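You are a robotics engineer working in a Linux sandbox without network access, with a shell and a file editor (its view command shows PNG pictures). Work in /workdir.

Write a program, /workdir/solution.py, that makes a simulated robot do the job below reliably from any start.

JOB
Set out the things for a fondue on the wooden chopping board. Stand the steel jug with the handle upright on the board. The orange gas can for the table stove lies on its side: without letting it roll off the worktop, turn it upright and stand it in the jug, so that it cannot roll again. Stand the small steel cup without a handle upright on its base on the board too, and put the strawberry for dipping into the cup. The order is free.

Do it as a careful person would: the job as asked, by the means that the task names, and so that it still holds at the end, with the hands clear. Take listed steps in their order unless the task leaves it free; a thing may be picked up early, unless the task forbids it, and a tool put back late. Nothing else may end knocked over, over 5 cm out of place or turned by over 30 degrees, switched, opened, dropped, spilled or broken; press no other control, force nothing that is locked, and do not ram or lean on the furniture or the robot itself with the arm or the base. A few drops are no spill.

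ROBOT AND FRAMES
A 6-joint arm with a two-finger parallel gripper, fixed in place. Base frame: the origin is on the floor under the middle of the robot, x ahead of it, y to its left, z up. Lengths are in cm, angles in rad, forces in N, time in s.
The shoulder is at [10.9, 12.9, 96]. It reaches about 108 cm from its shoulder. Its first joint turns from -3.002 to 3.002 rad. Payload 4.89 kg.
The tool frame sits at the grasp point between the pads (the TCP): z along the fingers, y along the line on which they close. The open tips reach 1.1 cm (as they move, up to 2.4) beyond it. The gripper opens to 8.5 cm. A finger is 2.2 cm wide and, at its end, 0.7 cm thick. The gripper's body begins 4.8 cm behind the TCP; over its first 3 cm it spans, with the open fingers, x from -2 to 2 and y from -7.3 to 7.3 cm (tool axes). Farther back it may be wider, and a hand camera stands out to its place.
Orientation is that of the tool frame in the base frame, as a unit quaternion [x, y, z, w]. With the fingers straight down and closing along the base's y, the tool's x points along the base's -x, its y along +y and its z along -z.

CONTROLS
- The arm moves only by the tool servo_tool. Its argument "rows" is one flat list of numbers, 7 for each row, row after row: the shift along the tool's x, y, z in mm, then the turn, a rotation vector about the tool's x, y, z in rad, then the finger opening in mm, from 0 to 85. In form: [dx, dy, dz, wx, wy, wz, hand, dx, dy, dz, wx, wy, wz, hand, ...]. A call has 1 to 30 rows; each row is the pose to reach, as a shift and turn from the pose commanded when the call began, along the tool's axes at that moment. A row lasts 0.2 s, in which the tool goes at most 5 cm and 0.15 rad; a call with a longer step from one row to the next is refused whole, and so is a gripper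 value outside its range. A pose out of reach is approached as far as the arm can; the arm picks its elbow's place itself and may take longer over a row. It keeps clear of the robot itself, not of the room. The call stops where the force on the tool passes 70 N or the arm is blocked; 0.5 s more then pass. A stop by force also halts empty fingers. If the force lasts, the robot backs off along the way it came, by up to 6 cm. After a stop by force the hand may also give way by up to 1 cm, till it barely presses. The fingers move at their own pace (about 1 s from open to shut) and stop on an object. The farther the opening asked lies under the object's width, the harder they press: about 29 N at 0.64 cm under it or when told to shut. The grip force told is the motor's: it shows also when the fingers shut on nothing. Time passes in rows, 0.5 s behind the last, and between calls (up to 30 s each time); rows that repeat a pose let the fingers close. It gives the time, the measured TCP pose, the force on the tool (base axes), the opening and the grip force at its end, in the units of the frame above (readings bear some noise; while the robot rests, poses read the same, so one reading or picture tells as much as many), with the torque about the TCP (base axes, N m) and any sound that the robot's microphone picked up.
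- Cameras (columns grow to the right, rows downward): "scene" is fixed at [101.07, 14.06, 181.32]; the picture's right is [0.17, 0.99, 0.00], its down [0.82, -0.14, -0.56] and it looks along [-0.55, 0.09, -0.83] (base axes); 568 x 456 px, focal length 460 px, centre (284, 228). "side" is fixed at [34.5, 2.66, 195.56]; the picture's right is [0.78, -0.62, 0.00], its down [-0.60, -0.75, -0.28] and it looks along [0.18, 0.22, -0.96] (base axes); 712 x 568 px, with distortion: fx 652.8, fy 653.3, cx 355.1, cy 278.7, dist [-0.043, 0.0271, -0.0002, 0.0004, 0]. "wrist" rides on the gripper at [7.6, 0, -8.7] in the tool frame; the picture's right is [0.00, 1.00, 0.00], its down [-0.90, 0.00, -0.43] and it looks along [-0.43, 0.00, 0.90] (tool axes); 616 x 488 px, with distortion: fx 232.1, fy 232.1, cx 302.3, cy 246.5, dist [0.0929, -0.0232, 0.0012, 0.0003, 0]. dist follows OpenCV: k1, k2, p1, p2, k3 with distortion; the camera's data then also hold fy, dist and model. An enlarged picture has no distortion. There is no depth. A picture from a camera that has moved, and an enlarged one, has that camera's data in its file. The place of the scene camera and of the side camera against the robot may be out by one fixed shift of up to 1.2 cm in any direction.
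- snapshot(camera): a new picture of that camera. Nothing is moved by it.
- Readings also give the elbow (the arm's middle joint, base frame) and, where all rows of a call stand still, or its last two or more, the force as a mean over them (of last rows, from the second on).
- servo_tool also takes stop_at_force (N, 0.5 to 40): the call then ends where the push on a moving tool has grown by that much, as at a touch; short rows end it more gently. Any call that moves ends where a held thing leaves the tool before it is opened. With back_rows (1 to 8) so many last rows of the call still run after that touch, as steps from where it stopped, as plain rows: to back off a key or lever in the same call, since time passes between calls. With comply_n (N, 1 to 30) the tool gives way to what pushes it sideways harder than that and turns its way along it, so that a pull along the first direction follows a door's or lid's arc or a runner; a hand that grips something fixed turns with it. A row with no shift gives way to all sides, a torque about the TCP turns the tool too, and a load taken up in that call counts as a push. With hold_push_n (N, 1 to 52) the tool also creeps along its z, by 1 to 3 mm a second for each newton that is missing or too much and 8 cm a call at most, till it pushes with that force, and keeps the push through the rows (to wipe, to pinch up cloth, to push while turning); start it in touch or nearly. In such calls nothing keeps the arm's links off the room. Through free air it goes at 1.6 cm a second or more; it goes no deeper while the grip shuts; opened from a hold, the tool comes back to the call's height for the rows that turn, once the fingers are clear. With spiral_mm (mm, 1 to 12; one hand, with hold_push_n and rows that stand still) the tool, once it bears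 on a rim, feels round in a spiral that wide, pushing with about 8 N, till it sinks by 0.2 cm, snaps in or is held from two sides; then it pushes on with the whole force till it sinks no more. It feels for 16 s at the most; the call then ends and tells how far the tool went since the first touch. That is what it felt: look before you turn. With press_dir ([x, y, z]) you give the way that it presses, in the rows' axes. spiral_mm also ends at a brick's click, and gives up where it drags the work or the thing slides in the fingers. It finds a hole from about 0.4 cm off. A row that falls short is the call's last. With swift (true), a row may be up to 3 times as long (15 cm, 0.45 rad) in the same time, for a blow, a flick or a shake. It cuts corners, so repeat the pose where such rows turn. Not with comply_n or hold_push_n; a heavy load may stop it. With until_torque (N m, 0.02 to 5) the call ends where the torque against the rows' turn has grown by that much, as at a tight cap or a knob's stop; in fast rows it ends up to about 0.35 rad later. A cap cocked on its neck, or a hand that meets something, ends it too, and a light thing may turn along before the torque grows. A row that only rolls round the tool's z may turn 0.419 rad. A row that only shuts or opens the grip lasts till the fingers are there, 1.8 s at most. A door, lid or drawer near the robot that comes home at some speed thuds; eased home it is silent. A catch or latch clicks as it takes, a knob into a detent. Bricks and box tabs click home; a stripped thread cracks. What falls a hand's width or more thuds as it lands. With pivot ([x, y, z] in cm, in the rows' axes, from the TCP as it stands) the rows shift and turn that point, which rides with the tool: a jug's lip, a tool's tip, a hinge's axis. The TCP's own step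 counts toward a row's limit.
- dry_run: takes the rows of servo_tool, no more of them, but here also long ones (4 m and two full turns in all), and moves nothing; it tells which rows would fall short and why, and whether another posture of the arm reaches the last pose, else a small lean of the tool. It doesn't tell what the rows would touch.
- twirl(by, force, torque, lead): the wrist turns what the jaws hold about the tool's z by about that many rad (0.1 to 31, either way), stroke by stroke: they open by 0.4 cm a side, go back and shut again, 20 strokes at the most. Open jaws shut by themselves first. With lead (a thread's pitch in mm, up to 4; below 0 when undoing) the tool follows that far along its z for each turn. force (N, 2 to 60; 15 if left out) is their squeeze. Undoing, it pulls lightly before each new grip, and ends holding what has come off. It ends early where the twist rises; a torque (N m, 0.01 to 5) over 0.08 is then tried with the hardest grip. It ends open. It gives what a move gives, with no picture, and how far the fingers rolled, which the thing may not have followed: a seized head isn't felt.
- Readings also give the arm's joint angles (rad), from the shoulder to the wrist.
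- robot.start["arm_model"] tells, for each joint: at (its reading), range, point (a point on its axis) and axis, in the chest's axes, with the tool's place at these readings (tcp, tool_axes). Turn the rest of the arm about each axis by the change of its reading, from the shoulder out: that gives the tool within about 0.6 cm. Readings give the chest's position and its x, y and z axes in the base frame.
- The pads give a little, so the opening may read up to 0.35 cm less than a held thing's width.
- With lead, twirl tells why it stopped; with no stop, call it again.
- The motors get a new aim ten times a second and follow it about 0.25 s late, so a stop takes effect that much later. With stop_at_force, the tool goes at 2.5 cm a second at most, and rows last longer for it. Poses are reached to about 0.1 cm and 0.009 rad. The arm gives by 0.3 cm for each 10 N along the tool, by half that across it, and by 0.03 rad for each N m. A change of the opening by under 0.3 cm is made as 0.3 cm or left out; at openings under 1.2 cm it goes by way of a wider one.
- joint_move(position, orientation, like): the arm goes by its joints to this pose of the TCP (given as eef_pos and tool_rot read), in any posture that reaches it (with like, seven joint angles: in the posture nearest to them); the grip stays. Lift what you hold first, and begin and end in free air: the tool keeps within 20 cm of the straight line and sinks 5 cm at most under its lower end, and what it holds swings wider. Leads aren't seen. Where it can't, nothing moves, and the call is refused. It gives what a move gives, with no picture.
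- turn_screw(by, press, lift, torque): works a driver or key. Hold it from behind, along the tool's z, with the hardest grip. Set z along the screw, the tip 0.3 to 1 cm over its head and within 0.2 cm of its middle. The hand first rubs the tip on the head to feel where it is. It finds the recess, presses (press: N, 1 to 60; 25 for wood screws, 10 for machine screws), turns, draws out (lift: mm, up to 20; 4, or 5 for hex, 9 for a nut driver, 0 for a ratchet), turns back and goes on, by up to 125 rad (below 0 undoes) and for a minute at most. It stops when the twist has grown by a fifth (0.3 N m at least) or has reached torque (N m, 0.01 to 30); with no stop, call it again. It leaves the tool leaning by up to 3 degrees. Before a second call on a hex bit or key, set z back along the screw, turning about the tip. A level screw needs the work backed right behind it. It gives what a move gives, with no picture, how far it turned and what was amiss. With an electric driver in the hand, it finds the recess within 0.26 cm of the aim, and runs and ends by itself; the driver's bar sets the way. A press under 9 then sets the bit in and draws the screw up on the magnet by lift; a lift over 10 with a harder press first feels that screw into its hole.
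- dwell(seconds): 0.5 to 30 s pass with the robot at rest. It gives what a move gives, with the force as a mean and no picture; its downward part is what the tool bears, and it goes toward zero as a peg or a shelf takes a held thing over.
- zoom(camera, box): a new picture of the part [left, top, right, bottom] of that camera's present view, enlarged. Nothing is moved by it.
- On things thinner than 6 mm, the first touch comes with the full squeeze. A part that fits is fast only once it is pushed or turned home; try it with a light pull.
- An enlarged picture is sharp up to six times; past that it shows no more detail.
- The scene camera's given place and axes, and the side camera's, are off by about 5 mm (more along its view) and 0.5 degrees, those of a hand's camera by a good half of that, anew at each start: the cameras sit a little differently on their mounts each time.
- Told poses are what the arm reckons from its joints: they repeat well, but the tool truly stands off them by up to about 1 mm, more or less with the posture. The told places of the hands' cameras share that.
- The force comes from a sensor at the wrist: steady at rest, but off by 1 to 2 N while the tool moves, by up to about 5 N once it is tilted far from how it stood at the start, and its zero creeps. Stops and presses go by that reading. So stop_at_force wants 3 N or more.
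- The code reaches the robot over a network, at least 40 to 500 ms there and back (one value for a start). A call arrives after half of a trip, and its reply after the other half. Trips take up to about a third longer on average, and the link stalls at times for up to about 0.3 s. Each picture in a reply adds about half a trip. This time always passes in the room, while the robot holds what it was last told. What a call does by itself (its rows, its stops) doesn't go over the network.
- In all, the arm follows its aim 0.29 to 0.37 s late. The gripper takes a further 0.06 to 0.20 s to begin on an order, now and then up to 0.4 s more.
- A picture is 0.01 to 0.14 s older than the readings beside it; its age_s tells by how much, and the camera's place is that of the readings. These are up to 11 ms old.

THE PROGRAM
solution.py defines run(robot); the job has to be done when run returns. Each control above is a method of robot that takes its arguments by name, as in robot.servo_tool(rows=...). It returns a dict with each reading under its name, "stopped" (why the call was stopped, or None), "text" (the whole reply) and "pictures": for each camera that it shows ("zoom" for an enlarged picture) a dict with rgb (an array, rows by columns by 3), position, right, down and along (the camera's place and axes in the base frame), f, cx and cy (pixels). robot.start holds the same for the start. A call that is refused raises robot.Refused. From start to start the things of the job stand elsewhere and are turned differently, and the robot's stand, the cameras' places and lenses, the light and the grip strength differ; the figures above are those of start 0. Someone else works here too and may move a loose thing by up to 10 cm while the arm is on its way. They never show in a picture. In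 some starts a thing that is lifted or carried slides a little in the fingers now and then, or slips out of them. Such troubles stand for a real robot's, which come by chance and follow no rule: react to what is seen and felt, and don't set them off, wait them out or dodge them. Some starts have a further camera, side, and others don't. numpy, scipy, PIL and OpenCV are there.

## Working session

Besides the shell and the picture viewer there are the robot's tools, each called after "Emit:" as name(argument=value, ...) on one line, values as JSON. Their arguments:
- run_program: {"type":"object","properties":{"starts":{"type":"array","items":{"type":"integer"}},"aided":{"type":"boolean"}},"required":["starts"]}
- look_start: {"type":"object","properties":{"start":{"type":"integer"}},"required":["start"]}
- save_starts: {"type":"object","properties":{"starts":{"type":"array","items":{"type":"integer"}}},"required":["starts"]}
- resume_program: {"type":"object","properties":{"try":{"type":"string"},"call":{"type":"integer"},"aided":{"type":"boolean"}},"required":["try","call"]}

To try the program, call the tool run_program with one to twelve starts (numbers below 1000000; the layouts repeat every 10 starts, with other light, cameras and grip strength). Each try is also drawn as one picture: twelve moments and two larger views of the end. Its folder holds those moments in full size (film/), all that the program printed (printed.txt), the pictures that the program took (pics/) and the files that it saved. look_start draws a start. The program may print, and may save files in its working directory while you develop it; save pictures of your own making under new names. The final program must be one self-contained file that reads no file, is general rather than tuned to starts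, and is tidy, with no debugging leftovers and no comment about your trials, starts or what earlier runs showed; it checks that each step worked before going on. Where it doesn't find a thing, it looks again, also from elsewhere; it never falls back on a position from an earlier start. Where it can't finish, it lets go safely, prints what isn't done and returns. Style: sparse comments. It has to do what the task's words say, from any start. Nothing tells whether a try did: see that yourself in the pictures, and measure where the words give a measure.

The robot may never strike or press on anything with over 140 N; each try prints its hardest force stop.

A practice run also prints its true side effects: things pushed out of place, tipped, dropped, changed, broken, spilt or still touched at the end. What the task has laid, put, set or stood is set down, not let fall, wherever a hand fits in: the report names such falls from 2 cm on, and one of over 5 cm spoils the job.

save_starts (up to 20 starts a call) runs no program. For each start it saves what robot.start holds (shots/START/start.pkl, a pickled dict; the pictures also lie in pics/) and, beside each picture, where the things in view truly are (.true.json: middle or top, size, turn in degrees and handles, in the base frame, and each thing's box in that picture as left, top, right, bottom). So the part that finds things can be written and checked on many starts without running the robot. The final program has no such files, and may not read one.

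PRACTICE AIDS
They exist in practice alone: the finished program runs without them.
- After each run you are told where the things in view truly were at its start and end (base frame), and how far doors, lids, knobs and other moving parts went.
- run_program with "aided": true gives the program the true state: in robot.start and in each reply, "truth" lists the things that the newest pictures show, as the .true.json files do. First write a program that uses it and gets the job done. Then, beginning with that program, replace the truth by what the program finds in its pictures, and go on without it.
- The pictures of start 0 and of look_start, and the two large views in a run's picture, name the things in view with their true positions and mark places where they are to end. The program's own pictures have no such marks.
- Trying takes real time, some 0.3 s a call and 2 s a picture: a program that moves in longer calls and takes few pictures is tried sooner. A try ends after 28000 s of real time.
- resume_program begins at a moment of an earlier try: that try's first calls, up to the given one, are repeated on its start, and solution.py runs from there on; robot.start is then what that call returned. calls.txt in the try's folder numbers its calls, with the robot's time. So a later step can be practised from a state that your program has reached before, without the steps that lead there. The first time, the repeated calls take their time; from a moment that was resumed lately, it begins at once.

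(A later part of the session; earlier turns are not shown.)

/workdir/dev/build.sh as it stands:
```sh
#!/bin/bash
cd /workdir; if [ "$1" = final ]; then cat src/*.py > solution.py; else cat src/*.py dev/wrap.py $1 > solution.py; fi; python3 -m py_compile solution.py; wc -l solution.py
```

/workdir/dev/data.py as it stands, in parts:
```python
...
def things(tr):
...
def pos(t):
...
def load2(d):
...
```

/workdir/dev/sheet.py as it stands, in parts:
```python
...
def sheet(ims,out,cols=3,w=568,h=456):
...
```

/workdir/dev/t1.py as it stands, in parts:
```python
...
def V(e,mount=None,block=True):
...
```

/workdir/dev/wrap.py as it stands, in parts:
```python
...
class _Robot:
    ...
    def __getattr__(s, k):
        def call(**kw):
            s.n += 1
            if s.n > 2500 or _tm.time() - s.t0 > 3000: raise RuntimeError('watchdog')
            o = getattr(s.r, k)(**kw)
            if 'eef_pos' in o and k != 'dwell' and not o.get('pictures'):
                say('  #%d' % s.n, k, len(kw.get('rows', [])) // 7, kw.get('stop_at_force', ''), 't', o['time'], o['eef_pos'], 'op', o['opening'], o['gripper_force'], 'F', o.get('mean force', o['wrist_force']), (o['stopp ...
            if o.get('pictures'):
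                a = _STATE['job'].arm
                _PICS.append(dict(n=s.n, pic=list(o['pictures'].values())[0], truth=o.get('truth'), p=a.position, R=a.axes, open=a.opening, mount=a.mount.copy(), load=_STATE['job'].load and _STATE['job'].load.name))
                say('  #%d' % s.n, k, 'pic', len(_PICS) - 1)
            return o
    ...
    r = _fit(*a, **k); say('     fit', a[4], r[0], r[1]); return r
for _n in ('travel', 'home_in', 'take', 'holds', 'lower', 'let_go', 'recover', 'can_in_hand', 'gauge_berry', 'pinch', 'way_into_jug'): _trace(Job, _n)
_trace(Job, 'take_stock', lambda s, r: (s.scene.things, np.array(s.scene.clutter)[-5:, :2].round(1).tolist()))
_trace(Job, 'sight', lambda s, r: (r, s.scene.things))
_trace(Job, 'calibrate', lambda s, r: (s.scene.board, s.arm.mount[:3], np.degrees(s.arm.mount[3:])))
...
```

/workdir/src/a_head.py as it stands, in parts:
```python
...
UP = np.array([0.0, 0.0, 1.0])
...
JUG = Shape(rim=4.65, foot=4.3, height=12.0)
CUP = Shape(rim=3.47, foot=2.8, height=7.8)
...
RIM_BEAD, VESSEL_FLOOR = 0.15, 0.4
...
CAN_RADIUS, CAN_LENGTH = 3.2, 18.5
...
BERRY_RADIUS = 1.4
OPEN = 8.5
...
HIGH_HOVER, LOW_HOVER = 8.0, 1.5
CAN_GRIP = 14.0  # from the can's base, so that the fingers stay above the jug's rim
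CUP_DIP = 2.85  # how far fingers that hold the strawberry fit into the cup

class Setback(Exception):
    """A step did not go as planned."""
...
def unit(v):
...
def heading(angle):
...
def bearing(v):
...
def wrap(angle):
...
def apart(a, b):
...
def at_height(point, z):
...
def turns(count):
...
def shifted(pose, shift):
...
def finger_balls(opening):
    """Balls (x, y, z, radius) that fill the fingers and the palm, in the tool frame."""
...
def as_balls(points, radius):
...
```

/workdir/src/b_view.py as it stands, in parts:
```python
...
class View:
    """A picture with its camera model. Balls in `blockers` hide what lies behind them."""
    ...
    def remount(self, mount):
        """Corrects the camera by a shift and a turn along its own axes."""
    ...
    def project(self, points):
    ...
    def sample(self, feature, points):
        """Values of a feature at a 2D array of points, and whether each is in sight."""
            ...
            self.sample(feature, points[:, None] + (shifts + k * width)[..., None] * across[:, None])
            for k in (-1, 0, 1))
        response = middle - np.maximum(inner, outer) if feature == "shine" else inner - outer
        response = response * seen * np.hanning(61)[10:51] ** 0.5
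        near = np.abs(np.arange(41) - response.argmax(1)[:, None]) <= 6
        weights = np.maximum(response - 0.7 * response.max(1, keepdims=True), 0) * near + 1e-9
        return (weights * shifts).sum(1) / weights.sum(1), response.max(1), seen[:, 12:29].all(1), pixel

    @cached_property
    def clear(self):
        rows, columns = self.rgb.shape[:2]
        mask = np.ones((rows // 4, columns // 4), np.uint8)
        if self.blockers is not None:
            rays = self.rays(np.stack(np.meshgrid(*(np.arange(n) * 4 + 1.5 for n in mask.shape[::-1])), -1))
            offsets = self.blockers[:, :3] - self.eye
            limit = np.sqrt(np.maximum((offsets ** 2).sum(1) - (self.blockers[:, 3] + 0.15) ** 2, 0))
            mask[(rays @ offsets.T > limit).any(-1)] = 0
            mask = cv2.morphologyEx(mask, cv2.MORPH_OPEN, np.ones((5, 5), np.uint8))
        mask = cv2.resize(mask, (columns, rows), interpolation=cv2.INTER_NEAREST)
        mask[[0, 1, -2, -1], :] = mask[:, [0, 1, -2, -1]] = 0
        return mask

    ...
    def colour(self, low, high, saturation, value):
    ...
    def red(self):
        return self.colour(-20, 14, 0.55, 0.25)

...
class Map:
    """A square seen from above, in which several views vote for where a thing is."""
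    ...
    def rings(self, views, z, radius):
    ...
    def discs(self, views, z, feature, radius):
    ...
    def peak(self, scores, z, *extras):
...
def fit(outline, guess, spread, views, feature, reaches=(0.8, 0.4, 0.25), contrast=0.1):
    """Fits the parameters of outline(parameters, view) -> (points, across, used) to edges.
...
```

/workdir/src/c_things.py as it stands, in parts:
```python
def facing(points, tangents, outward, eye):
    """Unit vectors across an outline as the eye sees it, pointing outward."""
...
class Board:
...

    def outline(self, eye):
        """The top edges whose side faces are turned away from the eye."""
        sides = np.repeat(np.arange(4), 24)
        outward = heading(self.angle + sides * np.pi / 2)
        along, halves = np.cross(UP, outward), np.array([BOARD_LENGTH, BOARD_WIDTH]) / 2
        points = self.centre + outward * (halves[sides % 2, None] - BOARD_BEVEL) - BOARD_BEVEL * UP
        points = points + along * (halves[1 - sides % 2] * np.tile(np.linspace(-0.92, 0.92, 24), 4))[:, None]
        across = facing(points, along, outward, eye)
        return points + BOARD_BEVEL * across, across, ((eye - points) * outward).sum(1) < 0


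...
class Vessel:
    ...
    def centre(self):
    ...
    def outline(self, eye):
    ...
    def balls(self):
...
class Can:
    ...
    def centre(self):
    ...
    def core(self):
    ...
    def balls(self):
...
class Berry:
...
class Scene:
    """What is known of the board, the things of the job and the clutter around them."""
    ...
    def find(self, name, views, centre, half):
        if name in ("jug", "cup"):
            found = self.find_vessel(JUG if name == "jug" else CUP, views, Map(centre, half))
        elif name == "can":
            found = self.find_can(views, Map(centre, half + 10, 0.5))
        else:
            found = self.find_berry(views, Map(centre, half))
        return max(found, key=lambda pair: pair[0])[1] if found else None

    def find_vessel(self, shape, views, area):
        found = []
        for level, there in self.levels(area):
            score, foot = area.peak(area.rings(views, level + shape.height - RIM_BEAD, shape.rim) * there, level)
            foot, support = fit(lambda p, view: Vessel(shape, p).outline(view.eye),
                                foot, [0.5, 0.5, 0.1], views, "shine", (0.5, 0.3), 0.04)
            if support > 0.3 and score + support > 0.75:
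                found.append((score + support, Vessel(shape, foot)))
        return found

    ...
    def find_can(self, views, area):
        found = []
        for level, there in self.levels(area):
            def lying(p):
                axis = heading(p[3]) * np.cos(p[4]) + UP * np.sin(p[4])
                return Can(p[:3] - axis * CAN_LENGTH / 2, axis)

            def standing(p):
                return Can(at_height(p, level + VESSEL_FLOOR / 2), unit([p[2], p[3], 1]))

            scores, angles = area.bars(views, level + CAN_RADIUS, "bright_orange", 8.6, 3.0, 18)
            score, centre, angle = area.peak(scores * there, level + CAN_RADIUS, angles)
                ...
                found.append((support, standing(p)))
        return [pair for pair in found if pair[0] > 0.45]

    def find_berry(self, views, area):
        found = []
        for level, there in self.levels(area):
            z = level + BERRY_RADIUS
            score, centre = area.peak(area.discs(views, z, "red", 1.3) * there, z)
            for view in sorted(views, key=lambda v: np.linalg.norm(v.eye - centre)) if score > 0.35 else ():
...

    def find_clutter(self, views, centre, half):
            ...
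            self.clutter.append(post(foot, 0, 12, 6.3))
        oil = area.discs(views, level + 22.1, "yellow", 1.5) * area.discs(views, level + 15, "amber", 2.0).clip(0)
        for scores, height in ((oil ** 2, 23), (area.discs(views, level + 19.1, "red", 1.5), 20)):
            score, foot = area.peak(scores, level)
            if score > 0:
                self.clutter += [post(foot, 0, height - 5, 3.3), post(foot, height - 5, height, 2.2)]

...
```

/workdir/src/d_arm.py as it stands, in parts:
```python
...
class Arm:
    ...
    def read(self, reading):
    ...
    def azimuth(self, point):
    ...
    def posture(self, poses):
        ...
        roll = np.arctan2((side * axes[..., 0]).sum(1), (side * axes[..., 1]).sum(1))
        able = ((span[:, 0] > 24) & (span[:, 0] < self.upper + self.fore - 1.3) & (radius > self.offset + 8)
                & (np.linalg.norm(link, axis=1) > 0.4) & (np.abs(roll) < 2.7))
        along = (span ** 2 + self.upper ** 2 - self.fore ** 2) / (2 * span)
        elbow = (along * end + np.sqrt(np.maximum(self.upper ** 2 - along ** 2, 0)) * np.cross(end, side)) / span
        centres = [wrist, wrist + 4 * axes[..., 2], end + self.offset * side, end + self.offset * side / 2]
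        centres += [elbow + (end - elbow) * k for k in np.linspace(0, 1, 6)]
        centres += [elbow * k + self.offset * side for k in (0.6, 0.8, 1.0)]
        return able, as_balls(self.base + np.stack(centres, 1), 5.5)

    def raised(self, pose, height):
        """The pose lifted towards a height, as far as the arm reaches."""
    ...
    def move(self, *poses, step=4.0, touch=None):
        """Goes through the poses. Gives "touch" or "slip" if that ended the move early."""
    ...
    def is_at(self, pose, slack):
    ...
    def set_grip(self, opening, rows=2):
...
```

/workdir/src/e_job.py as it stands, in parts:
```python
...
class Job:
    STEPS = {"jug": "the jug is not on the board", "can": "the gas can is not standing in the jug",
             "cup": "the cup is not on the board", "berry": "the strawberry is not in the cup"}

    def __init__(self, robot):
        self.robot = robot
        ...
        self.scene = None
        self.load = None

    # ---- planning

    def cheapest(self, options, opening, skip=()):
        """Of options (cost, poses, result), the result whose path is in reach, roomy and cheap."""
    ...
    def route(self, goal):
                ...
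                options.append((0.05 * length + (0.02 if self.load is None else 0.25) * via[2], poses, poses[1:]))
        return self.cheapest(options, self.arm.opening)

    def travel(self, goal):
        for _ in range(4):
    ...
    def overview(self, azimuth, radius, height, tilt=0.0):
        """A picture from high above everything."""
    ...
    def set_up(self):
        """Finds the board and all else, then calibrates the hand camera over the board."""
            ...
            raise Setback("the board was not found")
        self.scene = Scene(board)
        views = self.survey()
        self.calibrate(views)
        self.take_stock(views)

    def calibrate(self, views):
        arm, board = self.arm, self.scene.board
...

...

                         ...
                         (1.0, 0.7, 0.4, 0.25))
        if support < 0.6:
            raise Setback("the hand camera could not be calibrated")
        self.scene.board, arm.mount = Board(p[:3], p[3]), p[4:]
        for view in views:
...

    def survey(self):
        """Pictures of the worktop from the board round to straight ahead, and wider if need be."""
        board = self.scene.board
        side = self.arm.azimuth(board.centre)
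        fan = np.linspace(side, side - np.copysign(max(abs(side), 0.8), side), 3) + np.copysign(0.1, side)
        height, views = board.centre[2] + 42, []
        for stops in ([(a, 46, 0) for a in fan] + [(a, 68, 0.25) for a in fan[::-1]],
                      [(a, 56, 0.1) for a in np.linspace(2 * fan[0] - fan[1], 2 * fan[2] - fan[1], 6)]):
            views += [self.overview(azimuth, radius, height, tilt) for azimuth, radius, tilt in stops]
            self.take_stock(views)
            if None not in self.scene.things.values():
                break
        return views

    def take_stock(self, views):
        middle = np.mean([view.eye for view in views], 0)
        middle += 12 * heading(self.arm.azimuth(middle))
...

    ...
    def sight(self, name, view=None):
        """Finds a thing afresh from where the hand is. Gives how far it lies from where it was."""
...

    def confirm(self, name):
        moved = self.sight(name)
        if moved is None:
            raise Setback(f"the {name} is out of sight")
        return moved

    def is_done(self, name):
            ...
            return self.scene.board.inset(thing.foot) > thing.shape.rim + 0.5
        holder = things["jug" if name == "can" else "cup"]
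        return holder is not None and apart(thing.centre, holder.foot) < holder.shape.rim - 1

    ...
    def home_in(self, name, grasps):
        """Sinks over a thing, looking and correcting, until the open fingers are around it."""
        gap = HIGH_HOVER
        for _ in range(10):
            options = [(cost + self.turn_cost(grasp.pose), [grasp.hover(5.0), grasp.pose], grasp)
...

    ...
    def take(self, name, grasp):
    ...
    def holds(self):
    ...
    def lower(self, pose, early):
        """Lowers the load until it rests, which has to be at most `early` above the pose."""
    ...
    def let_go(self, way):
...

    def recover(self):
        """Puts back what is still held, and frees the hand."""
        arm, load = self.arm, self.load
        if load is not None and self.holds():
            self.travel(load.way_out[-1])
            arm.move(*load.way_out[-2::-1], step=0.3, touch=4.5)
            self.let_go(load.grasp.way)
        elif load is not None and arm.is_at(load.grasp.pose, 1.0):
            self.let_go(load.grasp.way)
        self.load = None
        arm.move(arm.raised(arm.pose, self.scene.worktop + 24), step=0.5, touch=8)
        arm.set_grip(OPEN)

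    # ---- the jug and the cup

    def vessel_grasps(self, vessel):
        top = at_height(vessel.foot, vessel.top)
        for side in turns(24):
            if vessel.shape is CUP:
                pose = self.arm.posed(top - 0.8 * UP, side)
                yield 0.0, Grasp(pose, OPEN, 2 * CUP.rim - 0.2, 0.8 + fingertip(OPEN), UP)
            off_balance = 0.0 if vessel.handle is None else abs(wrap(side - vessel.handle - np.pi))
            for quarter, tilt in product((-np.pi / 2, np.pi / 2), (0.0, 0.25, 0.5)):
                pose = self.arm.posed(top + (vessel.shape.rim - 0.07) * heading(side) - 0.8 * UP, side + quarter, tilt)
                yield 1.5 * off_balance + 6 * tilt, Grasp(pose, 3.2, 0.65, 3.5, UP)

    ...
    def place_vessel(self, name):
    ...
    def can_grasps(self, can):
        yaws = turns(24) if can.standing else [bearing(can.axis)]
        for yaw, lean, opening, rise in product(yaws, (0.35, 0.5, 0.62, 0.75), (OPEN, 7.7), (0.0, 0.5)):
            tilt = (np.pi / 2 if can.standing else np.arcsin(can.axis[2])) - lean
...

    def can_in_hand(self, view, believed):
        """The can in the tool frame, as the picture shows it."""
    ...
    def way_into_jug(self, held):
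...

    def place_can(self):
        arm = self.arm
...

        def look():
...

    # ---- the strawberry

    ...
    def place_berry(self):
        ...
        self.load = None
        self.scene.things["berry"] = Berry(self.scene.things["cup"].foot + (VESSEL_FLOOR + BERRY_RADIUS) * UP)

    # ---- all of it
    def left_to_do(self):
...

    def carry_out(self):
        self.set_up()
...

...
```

```bash
cd /workdir; cat > dev/t12.py <<'E'
exec(open('dev/t1.py').read())
L,T=load2('013_start22')
ims=[]
for i in (41,50,52,53,57,58):
    e=L[i]; v=V(e,e['mount'])
    c=v.project(np.array([34.64,30.71,99.])).astype(int)
    r=int(8*232/np.linalg.norm(v.eye-[34.64,30.71,99.]))
    im=np.pad(v.rgb[...,::-1],((200,200),(200,200),(0,0)))[c[1]+200-r:c[1]+200+r,c[0]+200-r:c[0]+200+r]
    ims.append(cv2.resize(im,(480,480),interpolation=cv2.INTER_CUBIC))
sheet(ims,'v/cupboard.png',3,480,480)
E
python3 dev/t12.py
```

```text
(no output)
```

View /workdir/v/cupboard.png

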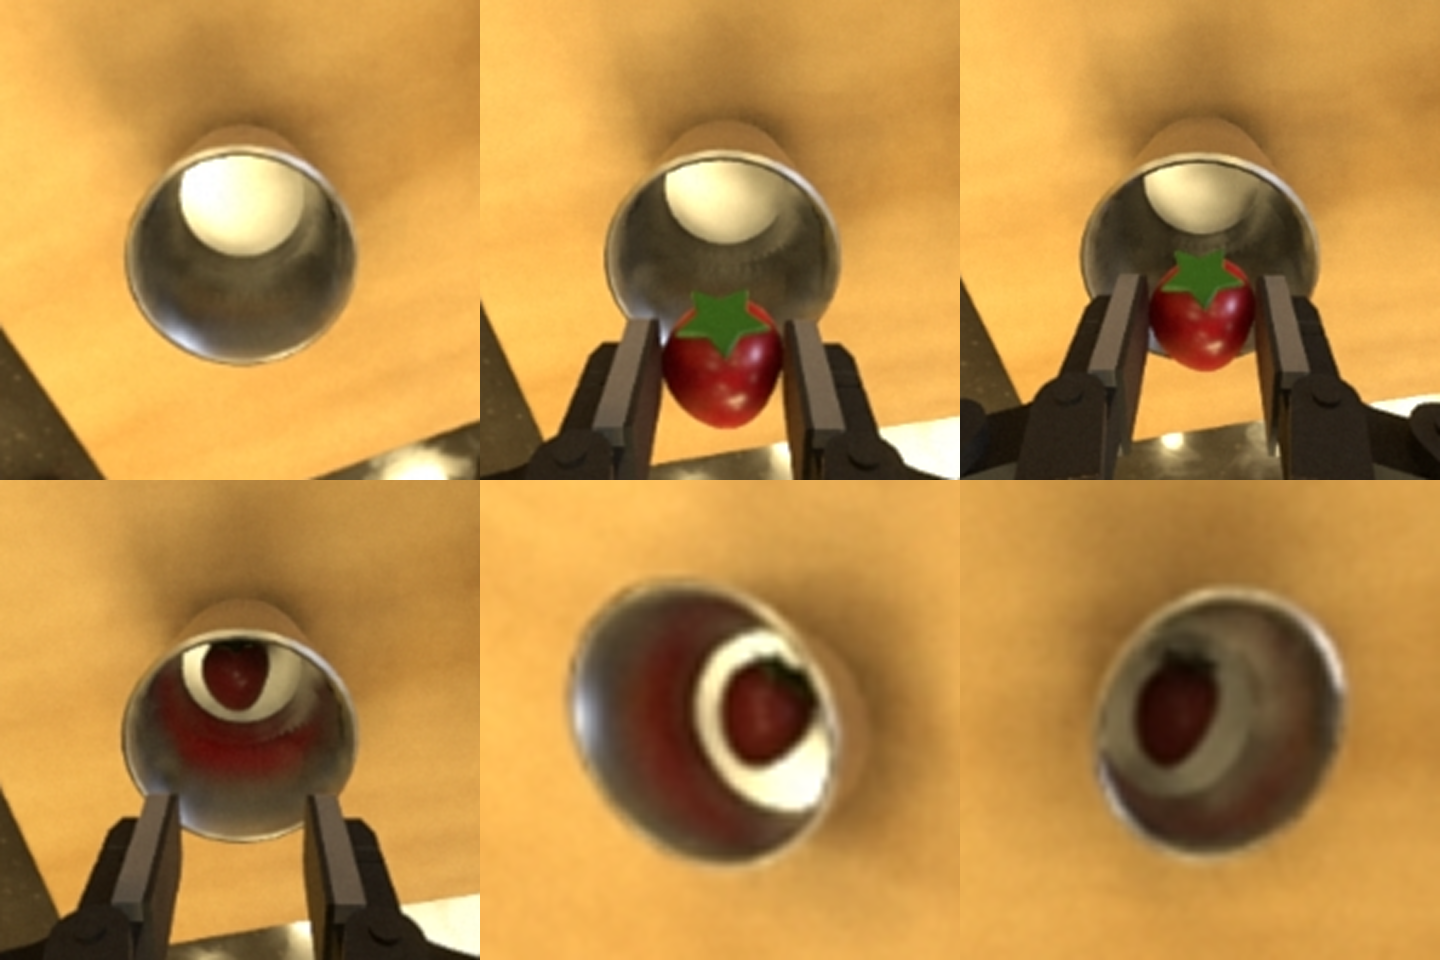

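```bash
cd /workdir; cat > dev/t13.py <<'E'
exec(open('dev/t1.py').read())
View.chill=property(lambda s:-s.warmth)
def outl(shape,p,eye,grow):
    pts,ac,u=Vessel(shape,p).outline(eye); return pts+grow*ac,ac,u
for d in ('013_start22','013_start20'):
  L,T=load2(d)
  res={}
  for i,e in enumerate(L):
    th=things(e['truth'])
    if e['pic']['rgb'].shape[1]!=616: continue
    for n,sh in (('steel cup',CUP),('steel jug',JUG)):
        if n not in th or 'centre' not in th[n]: continue
        c=pos(th[n]); foot=at_height(c,c[2]-sh.height/2)
        if abs(foot[2]-92.95)>0.3 or (e['load'] and e['load'] in n): continue
        v=V(e,e['mount'])
        if np.linalg.norm(v.eye-c)>55 or not v.sample('light',(foot+sh.height*UP)[None,None])[1].all(): continue
        g=foot+[0.15,-0.15,-0.07]
        a=fit(lambda p,view:outl(sh,p,view.eye,0),g,[.5,.5,.1],[v],'shine',(.5,.3),.04)
        b=fit(lambda p,view:outl(sh,p,view.eye,RIM_BEAD),g,[.5,.5,.1],[v],'chill',(.5,.3),.15)
        sc=Map(foot,3).rings([v],foot[2]+sh.height-RIM_BEAD,sh.rim).max()
        print(d,i,n,'d %.0f ring %.2f'%(np.linalg.norm(v.eye-c),sc),a[0]-foot,'%.2f'%a[1],b[0]-foot,'%.2f'%b[1])
E
python3 dev/t13.py | awk 'NR%3==0' | head -70
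```

```text
013_start22 16 steel jug d 51 ring 0.10 [ 0.02 -0.03 -0.04] 0.89 [-0.04  0.05 -0.08] 0.96
013_start22 41 steel cup d 24 ring 0.23 [ 0.03 -0.   -0.08] 0.36 [ 0.1  -0.06 -0.11] 0.85
013_start22 50 steel cup d 21 ring 0.17 [ 0.01 -0.05 -0.07] 0.33 [ 0.12  0.   -0.09] 0.69
013_start22 53 steel cup d 21 ring 0.23 [ 0.05 -0.03 -0.07] 0.50 [ 0.12 -0.06 -0.09] 0.85
013_start22 58 steel cup d 47 ring 0.25 [ 0.02 -0.05 -0.06] 0.50 [ 0.04 -0.04 -0.09] 1.00
013_start22 63 steel jug d 49 ring 0.05 [ 0.05  0.03 -0.07] 0.54 [ 0.08 -0.13 -0.08] 0.94
013_start22 65 steel cup d 46 ring 0.25 [ 0.03  0.05 -0.06] 0.64 [ 0.06  0.01 -0.09] 1.00
013_start22 72 steel cup d 48 ring 0.25 [ 0.02 -0.01 -0.07] 0.24 [ 0.08 -0.06 -0.09] 0.92
013_start22 73 steel jug d 51 ring 0.10 [ 0.04 -0.05 -0.05] 0.89 [-0.02  0.03 -0.09] 0.96
013_start22 79 steel cup d 50 ring 0.13 [ 0.09  0.03 -0.07] 0.53 [ 0.02 -0.1  -0.08] 0.97
013_start22 80 steel jug d 46 ring 0.13 [ 0.02  0.04 -0.06] 1.00 [-0.03  0.   -0.09] 0.88
013_start22 95 steel jug d 45 ring 0.14 [ 0.06  0.06 -0.05] 0.54 [-0.04 -0.05 -0.08] 0.85
013_start22 97 steel cup d 54 ring 0.22 [ 0.05 -0.09 -0.06] 0.65 [ 0.02 -0.03 -0.08] 1.00
013_start22 102 steel jug d 44 ring 0.20 [ 0.06  0.08 -0.07] 0.54 [-0.04  0.01 -0.09] 0.89
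013_start22 104 steel cup d 49 ring 0.13 [ 0.12 -0.04 -0.07] 0.67 [-0.02 -0.11 -0.07] 0.97
013_start22 115 steel cup d 47 ring 0.25 [ 0.03 -0.07 -0.06] 0.51 [ 0.05 -0.04 -0.09] 0.99
013_start22 120 steel jug d 49 ring 0.06 [ 0.    0.03 -0.07] 0.58 [ 0.06 -0.18 -0.08] 1.00
013_start22 122 steel cup d 46 ring 0.25 [ 0.06  0.05 -0.06] 0.61 [ 0.08  0.   -0.09] 1.00
013_start22 126 steel cup d 48 ring 0.27 [ 0.04  0.11 -0.07] 0.29 [ 0.07 -0.05 -0.09] 0.92
013_start22 127 steel jug d 51 ring 0.10 [ 0.04  0.01 -0.04] 0.92 [-0.04  0.06 -0.09] 0.96
013_start22 133 steel cup d 50 ring 0.13 [ 0.08  0.04 -0.07] 0.54 [ 0.01 -0.08 -0.08] 1.00
013_start22 134 steel jug d 46 ring 0.12 [ 0.04  0.03 -0.06] 1.00 [-0.01  0.   -0.09] 0.93
013_start20 19 steel jug d 45 ring 0.17 [-0.04  0.08 -0.06] 0.33 [-0.12 -0.05 -0.09] 0.96
013_start20 29 steel jug d 49 ring 0.10 [-0.12  0.05 -0.04] 0.75 [-0.11  0.04 -0.08] 0.96
013_start20 47 steel cup d 21 ring 0.14 [-0.03  0.04 -0.06] 0.33 [ 0.03  0.13 -0.1 ] 0.79
013_start20 50 steel cup d 19 ring 0.11 [-0.03  0.05 -0.07] 0.33 [ 0.03  0.15 -0.12] 0.85
013_start20 65 steel jug d 45 ring 0.16 [-0.02  0.05 -0.06] 0.33 [-0.1  -0.05 -0.09] 0.93
013_start20 67 steel cup d 52 ring 0.27 [-0.18 -0.01 -0.06] 0.32 [-0.1   0.03 -0.09] 1.00
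013_start20 72 steel jug d 44 ring 0.19 [ 0.    0.01 -0.05] 0.75 [-0.07 -0.06 -0.09] 0.97
013_start20 74 steel cup d 48 ring 0.22 [-0.26  0.22 -0.06] 0.31 [-0.09  0.02 -0.1 ] 1.00
013_start20 90 steel jug d 45 ring 0.17 [-0.03  0.07 -0.06] 0.35 [-0.13 -0.06 -0.08] 0.92
013_start20 92 steel cup d 52 ring 0.26 [-0.13  0.01 -0.07] 0.28 [-0.06  0.03 -0.09] 1.00
013_start20 97 steel jug d 44 ring 0.20 [-0.02  0.03 -0.05] 0.74 [-0.08 -0.03 -0.09] 0.97
013_start20 99 steel cup d 48 ring 0.21 [-0.27  0.18 -0.07] 0.35 [-0.09  0.03 -0.1 ] 1.00
013_start20 115 steel jug d 45 ring 0.15 [-0.02  0.07 -0.06] 0.33 [-0.13 -0.02 -0.09] 0.96
013_start20 117 steel cup d 52 ring 0.22 [-0.16  0.05 -0.06] 0.29 [-0.1   0.08 -0.09] 1.00
013_start20 122 steel jug d 44 ring 0.19 [ 0.03  0.02 -0.05] 0.71 [-0.03 -0.06 -0.09] 0.97
013_start20 124 steel cup d 48 ring 0.21 [-0.2   0.35 -0.06] 0.35 [-0.09  0.04 -0.1 ] 1.00
013_start20 140 steel jug d 45 ring 0.16 [-0.03  0.07 -0.06] 0.33 [-0.11 -0.03 -0.09] 0.92
013_start20 142 steel cup d 52 ring 0.26 [-0.18  0.02 -0.06] 0.31 [-0.12  0.05 -0.09] 1.00
013_start20 147 steel jug d 44 ring 0.19 [-0.01  0.02 -0.05] 0.75 [-0.07 -0.05 -0.09] 0.97
013_start20 149 steel cup d 48 ring 0.21 [-0.23  0.28 -0.06] 0.33 [-0.08  0.02 -0.1 ] 1.00
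013_start20 152 steel jug d 45 ring 0.16 [-0.04  0.04 -0.06] 0.39 [-0.12 -0.04 -0.09] 0.96
013_start20 154 steel cup d 52 ring 0.27 [-0.13  0.01 -0.06] 0.31 [-0.07  0.06 -0.09] 1.00
013_start20 159 steel jug d 44 ring 0.19 [-0.    0.06 -0.05] 0.76 [-0.07 -0.03 -0.09] 0.97
013_start20 161 steel cup d 48 ring 0.21 [-0.27  0.24 -0.07] 0.33 [-0.08  0.03 -0.1 ] 1.00
013_start20 164 steel jug d 45 ring 0.16 [-0.04  0.07 -0.06] 0.36 [-0.16 -0.04 -0.09] 0.96
013_start20 166 steel cup d 52 ring 0.24 [-0.18  0.06 -0.06] 0.28 [-0.1   0.09 -0.09] 1.00
013_start20 171 steel jug d 44 ring 0.20 [ 0.01  0.01 -0.05] 0.78 [-0.07 -0.05 -0.09] 0.97
013_start20 173 steel cup d 48 ring 0.20 [-0.16  0.35 -0.06] 0.26 [-0.07  0.04 -0.1 ] 1.00
```

```bash
cd /workdir; cat dev/t8.py | head -30; cat > dev/t14.py <<'E'
exec(open('dev/t1.py').read())
for d in sorted(glob.glob('runs/01[123]_start*')):
    L,T=load2(d[5:])
    m=L[-1]['mount']
    views=[V(e,m) for e in L[1:7]]
    middle=np.mean([v.eye for v in views],0); middle+=12*heading(bearing(middle-[6,0,0]))
    area=Map(middle,60); lv=90.42
    out=[]
    for f,r,zs in (('yellow',1.5,np.arange(20,25,.5)),('amber',2.0,np.arange(11,21,2)),('red',1.5,np.arange(17,22,.5)),('wood',6,np.arange(10,14,.5))):
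        pk=[area.peak(area.discs(views,lv+z,f,r),z) for z in zs]
        b=max(pk,key=lambda p:p[0]); out.append('%s %.2f %s'%(f,b[0],b[1]))
    sc,ft=area.peak(area.rings(views,lv+7.6,9.75),0)
    print(d[5:],*out,'bowl %.2f'%sc,ft[:2])
E
python3 dev/t14.py
```

```text
exec(open('/workdir/dev/t1.py').read())
m2=pickle.load(open('/workdir/dev/m2.pkl','rb')); out={}
for d in sorted(m2):
    L,T=load2(d); vs=[V(e) for e in L[1:7]]; b=find_board([V(L[0])],at_height(L[0]['p'],93)); e=min(L,key=lambda e:e['p'][2]); fv=V(e,None,False)
    def outline(p, view):
        pts,ac,u=finger_outline(e['p'],e['R'],view.eye) if view is fv else Board(p[:3], p[3]).outline(view.eye)
        return view.as_seen(pts,p[4:]),ac,u
    q,sup=fit(outline,[*b.centre,b.angle,*np.zeros(6)],[2,2,2,.1,.8,.8,.8,.01,.01,.01],vs+[fv],'warmth',(1.,.7,.4,.25))
    tr=np.r_[T['chopping board']['centre'][:2],92.95]; out[d]=q
    S=Scene(Board(q[:3],q[3])); vs=[V(x,q[4:]) for x in L[1:7]]; o=[]
    M=Map((55,30),55)
    for sh,tn in ((JUG,'steel jug'),(CUP,'steel cup')):
        sc=M.rings(vs,S.worktop+sh.height-.15,sh.rim)
        for k in range(2):
            v,f=M.peak(sc,S.worktop); f,su=fit(lambda p,view:Vessel(sh,p).outline(view.eye),f,[.5,.5,.1],vs,'shine',(.5,.3),.04)
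            o.append('%.2f/%.2f'%(v,su)+(str(f+UP*sh.height/2-pos(T[tn])) if k==0 else '')); sc[apart(M.points,f)<4]=0
    print(d,q[:3]-tr,q[4:7]-m2[d][0][4:7],np.degrees(q[7:]-m2[d][0][7:]),'%.2f'%sup,*o)
    z=S.worktop+1.4; v,c=M.peak(M.discs(vs,z,'red',1.3),z); print('    berry %.2f'%v,c-pos(T['strawberry']),S.find('berry',vs,(55,30),55))
pickle.dump(out,open('/workdir/dev/m3.pkl','wb'))
011_start0 yellow 0.84 [65.4  49.71 23.  ] amber 0.56 [65.9  50.21 17.  ] red 0.78 [75.9  47.71 18.5 ] wood 0.90 [88.15 29.96 11.5 ] bowl 0.56 [52.65 68.21]
012_start1 yellow 0.74 [77.34 41.31 22.5 ] amber 0.56 [77.84 41.81 17.  ] red 0.75 [88.09 39.31 18.5 ] wood 0.88 [99.84 21.56 12.  ] bowl 0.63 [64.59 59.81]
012_start2 yellow 0.83 [65.92 59.96 23.  ] amber 0.57 [-6.08 72.21 19.  ] red 0.76 [76.42 57.46 18.5 ] wood 0.83 [88.17 39.96 12.  ] bowl 0.56 [53.17 78.21]
012_start4 yellow 0.82 [69.84 49.62 22.5 ] amber 0.55 [69.84 49.62 17.  ] red 0.77 [80.09 47.37 18.5 ] wood 0.88 [92.09 29.62 11.5 ] bowl 0.59 [56.59 67.62]
012_start6 yellow 0.79 [83.61 49.12 22.5 ] amber 0.55 [ 33.36 -17.63  13.  ] red 0.80 [94.61 47.37 18.  ] wood 0.61 [105.61  29.37  11.5 ] bowl 0.61 [70.86 67.37]
012_start7 yellow 0.83 [66.51 50.9  23.  ] amber 0.56 [67.01 51.4  17.  ] red 0.76 [77.01 48.65 18.5 ] wood 0.91 [89.51 31.4  11.5 ] bowl 0.53 [53.76 69.15]
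012_start8 yellow 0.77 [57.79 49.66 22.  ] amber 0.53 [57.79 49.16 17.  ] red 0.77 [68.79 47.66 18.  ] wood 0.87 [80.54 29.91 11.5 ] bowl 0.56 [45.29 68.16]
012_start9 yellow 0.82 [77.99 55.29 23.  ] amber 0.51 [77.49 55.04 19.  ] red 0.80 [88.49 53.29 18.5 ] wood 0.89 [100.24  35.54  12.  ] bowl 0.50 [65.24 73.79]
013_start20 yellow 0.86 [65.21 49.8  22.5 ] amber 0.56 [65.46 50.05 17.  ] red 0.77 [75.71 47.8  18.  ] wood 0.89 [87.71 30.05 11.5 ] bowl 0.57 [52.21 68.05]
013_start22 yellow 0.78 [66.33 60.12 22.5 ] amber 0.58 [-6.17 72.37 19.  ] red 0.76 [76.33 57.37 18.5 ] wood 0.86 [88.83 40.12 11.5 ] bowl 0.57 [53.33 78.12]
```

```bash
cd /workdir; cp -r src /tmp/src_v1; python3 - <<'E'
import re
def sub(f,a,b):
    s=open(f).read(); assert s.count(a)==1,(f,a,s.count(a)); open(f,'w').write(s.replace(a,b))
b,c,d,e='src/b_view.py','src/c_things.py','src/d_arm.py','src/e_job.py'
sub(b,'''    @cached_property
    def wood(self):''','''    @cached_property
    def chill(self):
        return -self.warmth

    @cached_property
    def wood(self):''')
sub(b,"self.colour(-20, 14, 0.55, 0.25)","self.colour(-20, 14, 0.55, 0.18)")
sub(c,'''    def outline(self, eye):
        spokes = heading(turns(72))
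        points = at_height(self.foot, self.top - RIM_BEAD) + self.shape.rim * spokes
        return points, facing(points, np.cross(UP, spokes), spokes, eye), np.ones(72, bool)
''','''    def outline(self, eye, beyond=0.0):
        spokes = heading(turns(72))
        points = at_height(self.foot, self.top - RIM_BEAD) + self.shape.rim * spokes
        across = facing(points, np.cross(UP, spokes), spokes, eye)
        return points + beyond * across, across, np.ones(72, bool)

    def shows_red(self, view):
        """Whether the strawberry, or its image in the steel, is seen through the mouth."""
        mouth = at_height(self.foot, self.top)
        values, seen = view.sample("red", mouth + np.linspace(0.5, 3.0, 6)[:, None, None] * heading(turns(24)))
        return unit(view.eye - mouth)[2] > 0.8 and (values * seen).mean() > 0.06
''')
sub(c,'''            found = self.find_berry(views, Map(centre, half))
''','''            found = self.find_berry(views, Map(centre, half))
''')
sub(c,'''            foot, support = fit(lambda p, view: Vessel(shape, p).outline(view.eye),
                                foot, [0.5, 0.5, 0.1], views, "shine", (0.5, 0.3), 0.04)
            if support > 0.3 and score + support > 0.75:
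''','''            grey = 0.0
            if level > self.worktop:
                foot, grey = fit(lambda p, view: Vessel(shape, p).outline(view.eye, RIM_BEAD),
                                 foot, [0.5, 0.5, 0.1], views, "chill", (0.5, 0.3), 0.15)
            foot, bright = fit(lambda p, view: Vessel(shape, p).outline(view.eye),
                               foot, [0.5, 0.5, 0.1], views, "shine", (0.3,) if grey > 0.5 else (0.5, 0.3), 0.04)
            support = max(grey, bright)
            if support > 0.3 and score + support > 0.75:
''')
sub(c,'''        return [pair for pair in found if pair[0] > 0.45]
''','''        known = self.things["can"]
        return [(support + 0.1 * (known is not None and np.linalg.norm(can.base - known.base) < 3), can)
                for support, can in found if support > 0.55]
''')
sub(c,'''    def find_berry(self, views, area):
        found = []
''','''    def find_berry(self, views, area):
        found, cup = [], self.things["cup"]
        if cup is not None and any(cup.shows_red(view) for view in views):
            found.append((1.0, Berry(cup.foot + (VESSEL_FLOOR + BERRY_RADIUS) * UP)))
''')
sub(c,'''        oil = area.discs(views, level + 22.1, "yellow", 1.5) * area.discs(views, level + 15, "amber", 2.0).clip(0)
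        for scores, height in ((oil ** 2, 23), (area.discs(views, level + 19.1, "red", 1.5), 20)):
            score, foot = area.peak(scores, level)
            if score > 0:
''','''        oil = area.discs(views, level + 22.5, "yellow", 1.5) * (area.discs(views, level + 16, "amber", 2.0) > 0.2)
        for scores, height in ((oil, 23), (area.discs(views, level + 18.3, "red", 1.5), 20)):
            score, foot = area.peak(scores, level)
            if score > 0.3:
''')
sub(d,'''        able = ((span[:, 0] > 24) & (span[:, 0] < self.upper + self.fore - 1.3) & (radius > self.offset + 8)
                & (np.linalg.norm(link, axis=1) > 0.4) & (np.abs(roll) < 2.7))
        along = (span ** 2 + self.upper ** 2 - self.fore ** 2) / (2 * span)
        elbow = (along * end + np.sqrt(np.maximum(self.upper ** 2 - along ** 2, 0)) * np.cross(end, side)) / span
''','''        along = (span ** 2 + self.upper ** 2 - self.fore ** 2) / (2 * span)
        elbow = (along * end + np.sqrt(np.maximum(self.upper ** 2 - along ** 2, 0)) * np.cross(end, side)) / span
        reached = (span[:, 0] > 24) & (span[:, 0] < self.upper + self.fore - 1.3) & (radius > self.offset + 8)
        free_wrist = (np.abs(roll) < 2.7) & (np.abs((axes[..., 2] * side).sum(1) - 0.06) < 0.84)
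        clear_of_mast = (elbow[:, 0] > 6) | (elbow[:, 1] > -7.5)
''')
sub(d,"        return able, as_balls(","        return reached & free_wrist & clear_of_mast, as_balls(")
E
grep -n "def \|^class " src/e_job.py | head -5
```

```text
6:class Grasp:
13:    def hover(self, gap):
18:class Load:
26:class Job:
30:    def __init__(self, robot):
```

```bash
cd /workdir; python3 - <<'E'
def sub(f,a,b):
    s=open(f).read(); assert s.count(a)==1,(f,a,s.count(a)); open(f,'w').write(s.replace(a,b))
def between(f,a,z,b):
    s=open(f).read(); assert s.count(a)==1,(a,s.count(a)); i=s.index(a); j=s.index(z,i) if z else len(s); open(f,'w').write(s[:i]+b+s[j:])
b,c,d,e='src/b_view.py','src/c_things.py','src/d_arm.py','src/e_job.py'
sub(d,'''        free_wrist = (np.abs(roll) < 2.7) & (np.abs((axes[..., 2] * side).sum(1) - 0.06) < 0.84)
''','''        swing = (side * axes[..., 2]).sum(1)
        free_wrist = (np.abs(roll) < 2.7) & (swing > -0.78) & (swing < 0.9)
''')
sub(e,'''        self.load = None

    # ---- planning''','''        self.load = None
        self.surveys = 0

    # ---- planning''')
sub(e,"        return self.cheapest(options, self.arm.opening)\n\n    def travel","        return self.cheapest(options, max(self.arm.opening, self.arm.grip))\n\n    def travel")
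between(e,"        self.scene = Scene(board)\n","    def calibrate",'''        self.scene = Scene(board)
        views = self.survey()
        self.calibrate(views)
        self.take_stock(views)

''')
sub(e,'''        if support < 0.6:
            raise Setback("the hand camera could not be calibrated")''','''        if support < 0.6:
            self.scene = None
            raise Setback("the hand camera could not be calibrated")''')
between(e,"    def survey(self):","    def take_stock",'''    def survey(self):
        """Pictures of the worktop from the board round to straight ahead, and wider if need be."""
        board, shift = self.scene.board, (0, 1, -1)[self.surveys % 3]
        self.surveys += 1
        side = self.arm.azimuth(board.centre)
        fan = np.linspace(side, side - np.copysign(max(abs(side), 0.8), side), 3) + np.copysign(0.1, side) + 0.1 * shift
        height, views = board.centre[2] + 42, []
        for stops in ([(a, 48, 0) for a in fan] + [(a, 68, 0.25) for a in fan[::-1]],
                      [(a, 58, 0.1) for a in np.linspace(2 * fan[0] - fan[1], 2 * fan[2] - fan[1], 6)]):
            views += [self.overview(azimuth, radius + 2 * shift, height, tilt) for azimuth, radius, tilt in stops]
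            self.take_stock(views)
            if None not in self.scene.things.values():
                break
        return views

''')
sub(e,'''    def confirm(self, name):
        moved = self.sight(name)
        if moved is None:
            raise Setback(f"the {name} is out of sight")
        return moved
''','''    def confirm(self, name, view=None):
        moved = self.sight(name, view)
        if moved is None:
            raise Setback(f"the {name} is out of sight")
        return moved

    def review(self, *names):
        """Looks from above whether things are where they were left."""
        middle = np.mean([self.scene.things[name].centre for name in names], 0)
        view = self.overview(self.arm.azimuth(middle), max(apart(middle, self.arm.base), 48), self.scene.worktop + 34)
        for name in names:
            self.confirm(name, view)
''')
sub(e,'''        gap = HIGH_HOVER
        for _ in range(10):''','''        gap, self.arm.grip = HIGH_HOVER, OPEN
        for _ in range(10):''')
between(e,"    def recover(self):","    # ---- the jug and the cup",'''    def recover(self):
        """Puts back what is still held, and frees the hand."""
        arm, load = self.arm, self.load
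        if load is not None and self.holds():
            self.travel(load.way_out[-1])
            arm.move(*load.way_out[-2::-1], step=0.3, touch=4.5)
            self.let_go(load.grasp.way)
        elif load is not None and arm.is_at(load.grasp.pose, 1.0):
            self.let_go(load.grasp.way)
        self.load = None
        arm.move(arm.raised(arm.pose, self.scene.worktop + 24), step=0.5, touch=8)
        arm.grip = OPEN

    def withdraw(self):
        """Sets down what is held, where it came from or else right here, and lifts the hand."""
        try:
            self.recover()
        except Setback:
            if self.load is not None:
                self.arm.move(shifted(self.arm.pose, UP * (self.scene.worktop + 2 - self.arm.position[2])),
                              step=0.3, touch=4.5)
                self.let_go(-self.arm.axes[:, 2])
            self.recover()

''')
sub(e,"(0.35, 0.5, 0.62, 0.75)","(0.45, 0.55, 0.65, 0.75)")
between(e,"    def place_can(self):","    # ---- the strawberry",'''    def look_past(self, held):
        """A picture with the can in the hand, and the can as it shows there."""
        arm = self.arm
        view = arm.look(np.vstack([finger_balls(arm.opening), as_balls(held.core(), CAN_RADIUS + 0.5)]))
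        held = self.can_in_hand(View(view.picture).remount(arm.mount), held)
        self.load.balls = held.balls()
        return view, held

    def seek_jug(self, held):
        """Sights the jug from beside it, where the can in the hand does not hide it."""
        misses = 0
        for _ in range(6):
            above = shifted(self.way_into_jug(held), CAN_HOVER * UP)
            ahead, left = heading(above[3]), heading(above[3] + np.pi / 2)
            stands = [shifted(above, aside * left - (7 + 3 * misses) * ahead) for aside in (-9, 9)]
            options = [((-1) ** misses * 0.1 * apart(stand, self.arm.position), [above, stand], stand)
                       for stand in stands]
            self.travel(self.cheapest(options, self.arm.opening))
            view, held = self.look_past(held)
            moved = self.sight("jug", view)
            if moved is not None and moved < 1.5 and self.is_done("jug"):
                return held
            misses += moved is None
        raise Setback("the jug is not ready for the can")

    def place_can(self):
        arm = self.arm
        grasp = self.home_in("can", self.can_grasps)
        arm.set_grip(0)
        can = self.scene.things["can"]
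        held = Can((can.base - arm.position) @ arm.axes, can.axis @ arm.axes)
        self.take("can", grasp)
        held = self.seek_jug(held)
        for _ in range(3):
            inside = self.way_into_jug(held)
            self.travel(shifted(inside, CAN_HOVER * UP))
            before, held = held, self.look_past(held)[1]
            if np.linalg.norm(held.base - before.base) < 0.4:
                break
        self.lower(inside, 2.2)
        self.let_go(-arm.axes[:, 2])
        self.scene.things["can"] = Can(self.scene.things["jug"].foot + VESSEL_FLOOR * UP, UP)
        self.review("jug", "can")

''')
sub(e,'''        self.scene.things["berry"] = Berry(self.scene.things["cup"].foot + (VESSEL_FLOOR + BERRY_RADIUS) * UP)
''','''        self.scene.things["berry"] = Berry(self.scene.things["cup"].centre)
        self.review("cup", "berry")
''')
between(e,"    def carry_out(self):",None,'''    def next_step(self, tries):
        left = self.left_to_do()
        ready = [name for name in left
                 if self.scene.things[name] is not None and self.HOLDERS.get(name) not in left and tries[name] < 6]
        return min(ready, key=lambda name: tries[name] // 2, default=None)

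    def carry_out(self):
        steps = {"jug": lambda: self.place_vessel("jug"), "can": self.place_can,
                 "cup": lambda: self.place_vessel("cup"), "berry": self.place_berry}
        tries, searches, unsure = dict.fromkeys(steps, 0), 0, False
        for _ in range(26):
            try:
                if self.scene is None:
                    self.set_up()
                elif unsure:
                    self.withdraw()
                    self.survey()
                name, unsure = self.next_step(tries), False
                if name is not None:
                    tries[name] += 1
                    steps[name]()
                elif not self.left_to_do():
                    self.review(*steps)
                    if not self.left_to_do():
                        return
                elif searches < 3:
                    searches, unsure = searches + 1, True
                else:
                    return
            except (Setback, self.robot.Refused) as trouble:
                print(f"Setback: {trouble}.")
                unsure = True
        if self.scene is not None:
            self.withdraw()


def run(robot):
    job = Job(robot)
    try:
        job.carry_out()
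    except (Setback, robot.Refused) as trouble:
        print(f"Stopping: {trouble}.")
    for name in job.left_to_do():
        print(f"Not done: {Job.STEPS[name]}.")
''')
sub(e,'''"berry": "the strawberry is not in the cup"}
''','''"berry": "the strawberry is not in the cup"}
    HOLDERS = {"can": "jug", "berry": "cup"}
''')
sub(e,'''        holder = things["jug" if name == "can" else "cup"]''','''        holder = things[self.HOLDERS[name]]''')
sub('src/a_head.py','''CUP_DIP =''','''CAN_HOVER = JUG.height + 2.2
CUP_DIP =''')
sub('dev/wrap.py',"'way_into_jug')","'way_into_jug', 'seek_jug', 'review')")
sub('dev/wrap.py',"s.n > 2500 or _tm.time() - s.t0 > 3000","s.n > 450 or _tm.time() - s.t0 > 1200")
sub('dev/wrap.py',"lambda s, r: (r, s.scene.things))","lambda s, r: (r, s.scene.things[s._nm]))\n_sg = Job.sight\ndef _s(s, name, view=None): s._nm = name; return _sg(s, name, view)\nJob.sight = _s")
E
dev/build.sh
```

```text
1394 solution.py
```

Emit:
run_program(starts=[22,27], aided=true)

```text
start 22: the program crashed; ended at 511 s after 322 calls; force stops 0; side effects: none; picture: runs/016_start22/film.png
truly, at the start (base frame, cm): steel jug middle [58.6, 46.9, 96.5], turned 80.0 degrees; chopping board top [28.2, 38.4, 92.9], turned -50.0 degrees; butane cartridge middle [49.5, 65.0, 93.7], turned 45.0 degrees; jug top [58.3, 44.8, 90.9], turned 80.0 degrees; steel cup middle [73.7, 16.3, 94.4], turned 73.0 degrees; strawberry middle [55.1, 25.1, 91.5], turned -73.0 degrees; chopping board middle [28.2, 38.4, 91.7], turned -50.0 degrees
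truly, at the end (base frame, cm): steel jug middle [22.8, 44.8, 99.0], turned 138.0 degrees; chopping board top [28.2, 38.4, 92.9], turned -50.0 degrees; butane cartridge middle [24.1, 43.5, 102.6], turned -121.0 degrees; jug top [24.4, 43.4, 93.4], turned 138.0 degrees; steel cup middle [34.8, 30.7, 96.9], turned 102.0 degrees; strawberry middle [34.3, 30.5, 94.4], turned -69.0 degrees
Setback: no clear way for the hand.
Setback: the can is out of sight.
Setback: the can is out of sight.
Setback: the can is out of sight.
Setback: the can is out of sight.
Setback: the can is out of sight.
Setback: the can is out of sight.
Setback: the can is out of sight.
Setback: the can is out of sight.
Traceback (most recent call last):
  File "solution.py", line 1391, in run
    try: _run(_Robot(robot))
         ~~~~^^^^^^^^^^^^^^^
  File "solution.py", line 1339, in run
    job.carry_out()
    ~~~~~~~~~~~~~^^
  File "solution.py", line 1316, in carry_out
    self.survey()
    ~~~~~~~~~~~^^
  File "solution.py", line 945, in survey
    views += [self.overview(azimuth, radius + 2 * shift, height, tilt) for azimuth, radius, tilt in stops]
              ~~~~~~~~~~~~~^^^^^^^^^^^^^^^^^^^^^^^^^^^^^^^^^^^^^^^^^^^
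  File "solution.py", line 891, in overview
    self.travel(goal)
    ~~~~~~~~~~~^^^^^^
  File "solution.py", line 1370, in g
    try: r = f(s, *a, **k)
             ~^^^^^^^^^^^^
  File "solution.py", line 872, in travel
    slipped = self.arm.move(*self.route(goal), step=4.0 if self.load is None else 2.5)
  File "solution.py", line 762, in move
    stopped = self.servo(part, **options)
  File "solution.py", line 749, in servo
    self.read(self.robot.servo_tool(rows=np.vstack([rows, rows[-1]]).ravel().tolist(), **options))
              ~~~~~~~~~~~~~~~~~~~~~^^^^^^^^^^^^^^^^^^^^^^^^^^^^^^^^^^^^^^^^^^^^^^^^^^^^^^^^^^^^^^
  File "solution.py", line 1356, in call
    if s.n > 450 or _tm.time() - s.t0 > 1200: raise RuntimeError('watchdog')
                                              ^^^^^^^^^^^^^^^^^^^^^^^^^^^^^^
RuntimeError: watchdog

start 27: the program crashed; ended at 486 s after 261 calls; force stops 0; side effects: none; picture: runs/016_start27/film.png
truly, at the start (base frame, cm): steel jug middle [83.4, 10.8, 96.5], turned -144.0 degrees; chopping board top [40.9, 36.5, 92.9], turned 136.0 degrees; butane cartridge middle [50.1, 56.1, 93.7], turned 45.0 degrees; jug top [85.1, 12.0, 90.9], turned -144.0 degrees; steel cup middle [67.0, 11.6, 94.4], turned -37.0 degrees; strawberry middle [50.7, 9.6, 91.5], turned 131.0 degrees
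truly, at the end (base frame, cm): steel jug middle [34.2, 40.9, 99.0], turned -146.0 degrees; chopping board top [40.9, 36.5, 92.9], turned 136.0 degrees; butane cartridge middle [36.4, 42.0, 102.6], turned 105.0 degrees; jug top [35.9, 42.1, 93.4], turned -146.0 degrees; steel cup middle [47.8, 29.5, 96.9], turned -38.0 degrees; strawberry middle [50.7, 9.5, 91.5], turned 134.0 degrees; sesame oil bottle middle [66.5, 51.0, 102.0], turned -106.0 degrees; steel mixing bowl middle [53.8, 69.4, 94.3], turned -45.0 degrees
truly, parts that move: top island spatula drawer slides from 0 (shut) to 610 (open) mm: 0 at the start, 0 to 0 on the way, 0 at the end
Setback: the can is out of sight.
Setback: the berry stayed in the fingers.
Setback: the berry stayed in the fingers.
Traceback (most recent call last):
  File "solution.py", line 1391, in run
    try: _run(_Robot(robot))
         ~~~~^^^^^^^^^^^^^^^
  File "solution.py", line 1339, in run
    job.carry_out()
    ~~~~~~~~~~~~~^^
  File "solution.py", line 1320, in carry_out
    steps[name]()
    ~~~~~~~~~~~^^
  File "solution.py", line 1260, in place_berry
    grasp = self.home_in("berry", self.berry_grasps)
  File "solution.py", line 1370, in g
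    try: r = f(s, *a, **k)
             ~^^^^^^^^^^^^
  File "solution.py", line 1013, in home_in
    self.travel(hover if grasp.way[2] < 0.9 else self.arm.raised(grasp.hover(LOW_HOVER), hover[2]))
    ~~~~~~~~~~~^^^^^^^^^^^^^^^^^^^^^^^^^^^^^^^^^^^^^^^^^^^^^^^^^^^^^^^^^^^^^^^^^^^^^^^^^^^^^^^^^^^^
  File "solution.py", line 1370, in g
    try: r = f(s, *a, **k)
             ~^^^^^^^^^^^^
  File "solution.py", line 872, in travel
    slipped = self.arm.move(*self.route(goal), step=4.0 if self.load is None else 2.5)
  File "solution.py", line 762, in move
    stopped = self.servo(part, **options)
  File "solution.py", line 749, in servo
    self.read(self.robot.servo_tool(rows=np.vstack([rows, rows[-1]]).ravel().tolist(), **options))
              ~~~~~~~~~~~~~~~~~~~~~^^^^^^^^^^^^^^^^^^^^^^^^^^^^^^^^^^^^^^^^^^^^^^^^^^^^^^^^^^^^^^
  File "solution.py", line 1356, in call
    if s.n > 450 or _tm.time() - s.t0 > 1200: raise RuntimeError('watchdog')
                                              ^^^^^^^^^^^^^^^^^^^^^^^^^^^^^^
RuntimeError: watchdog
```

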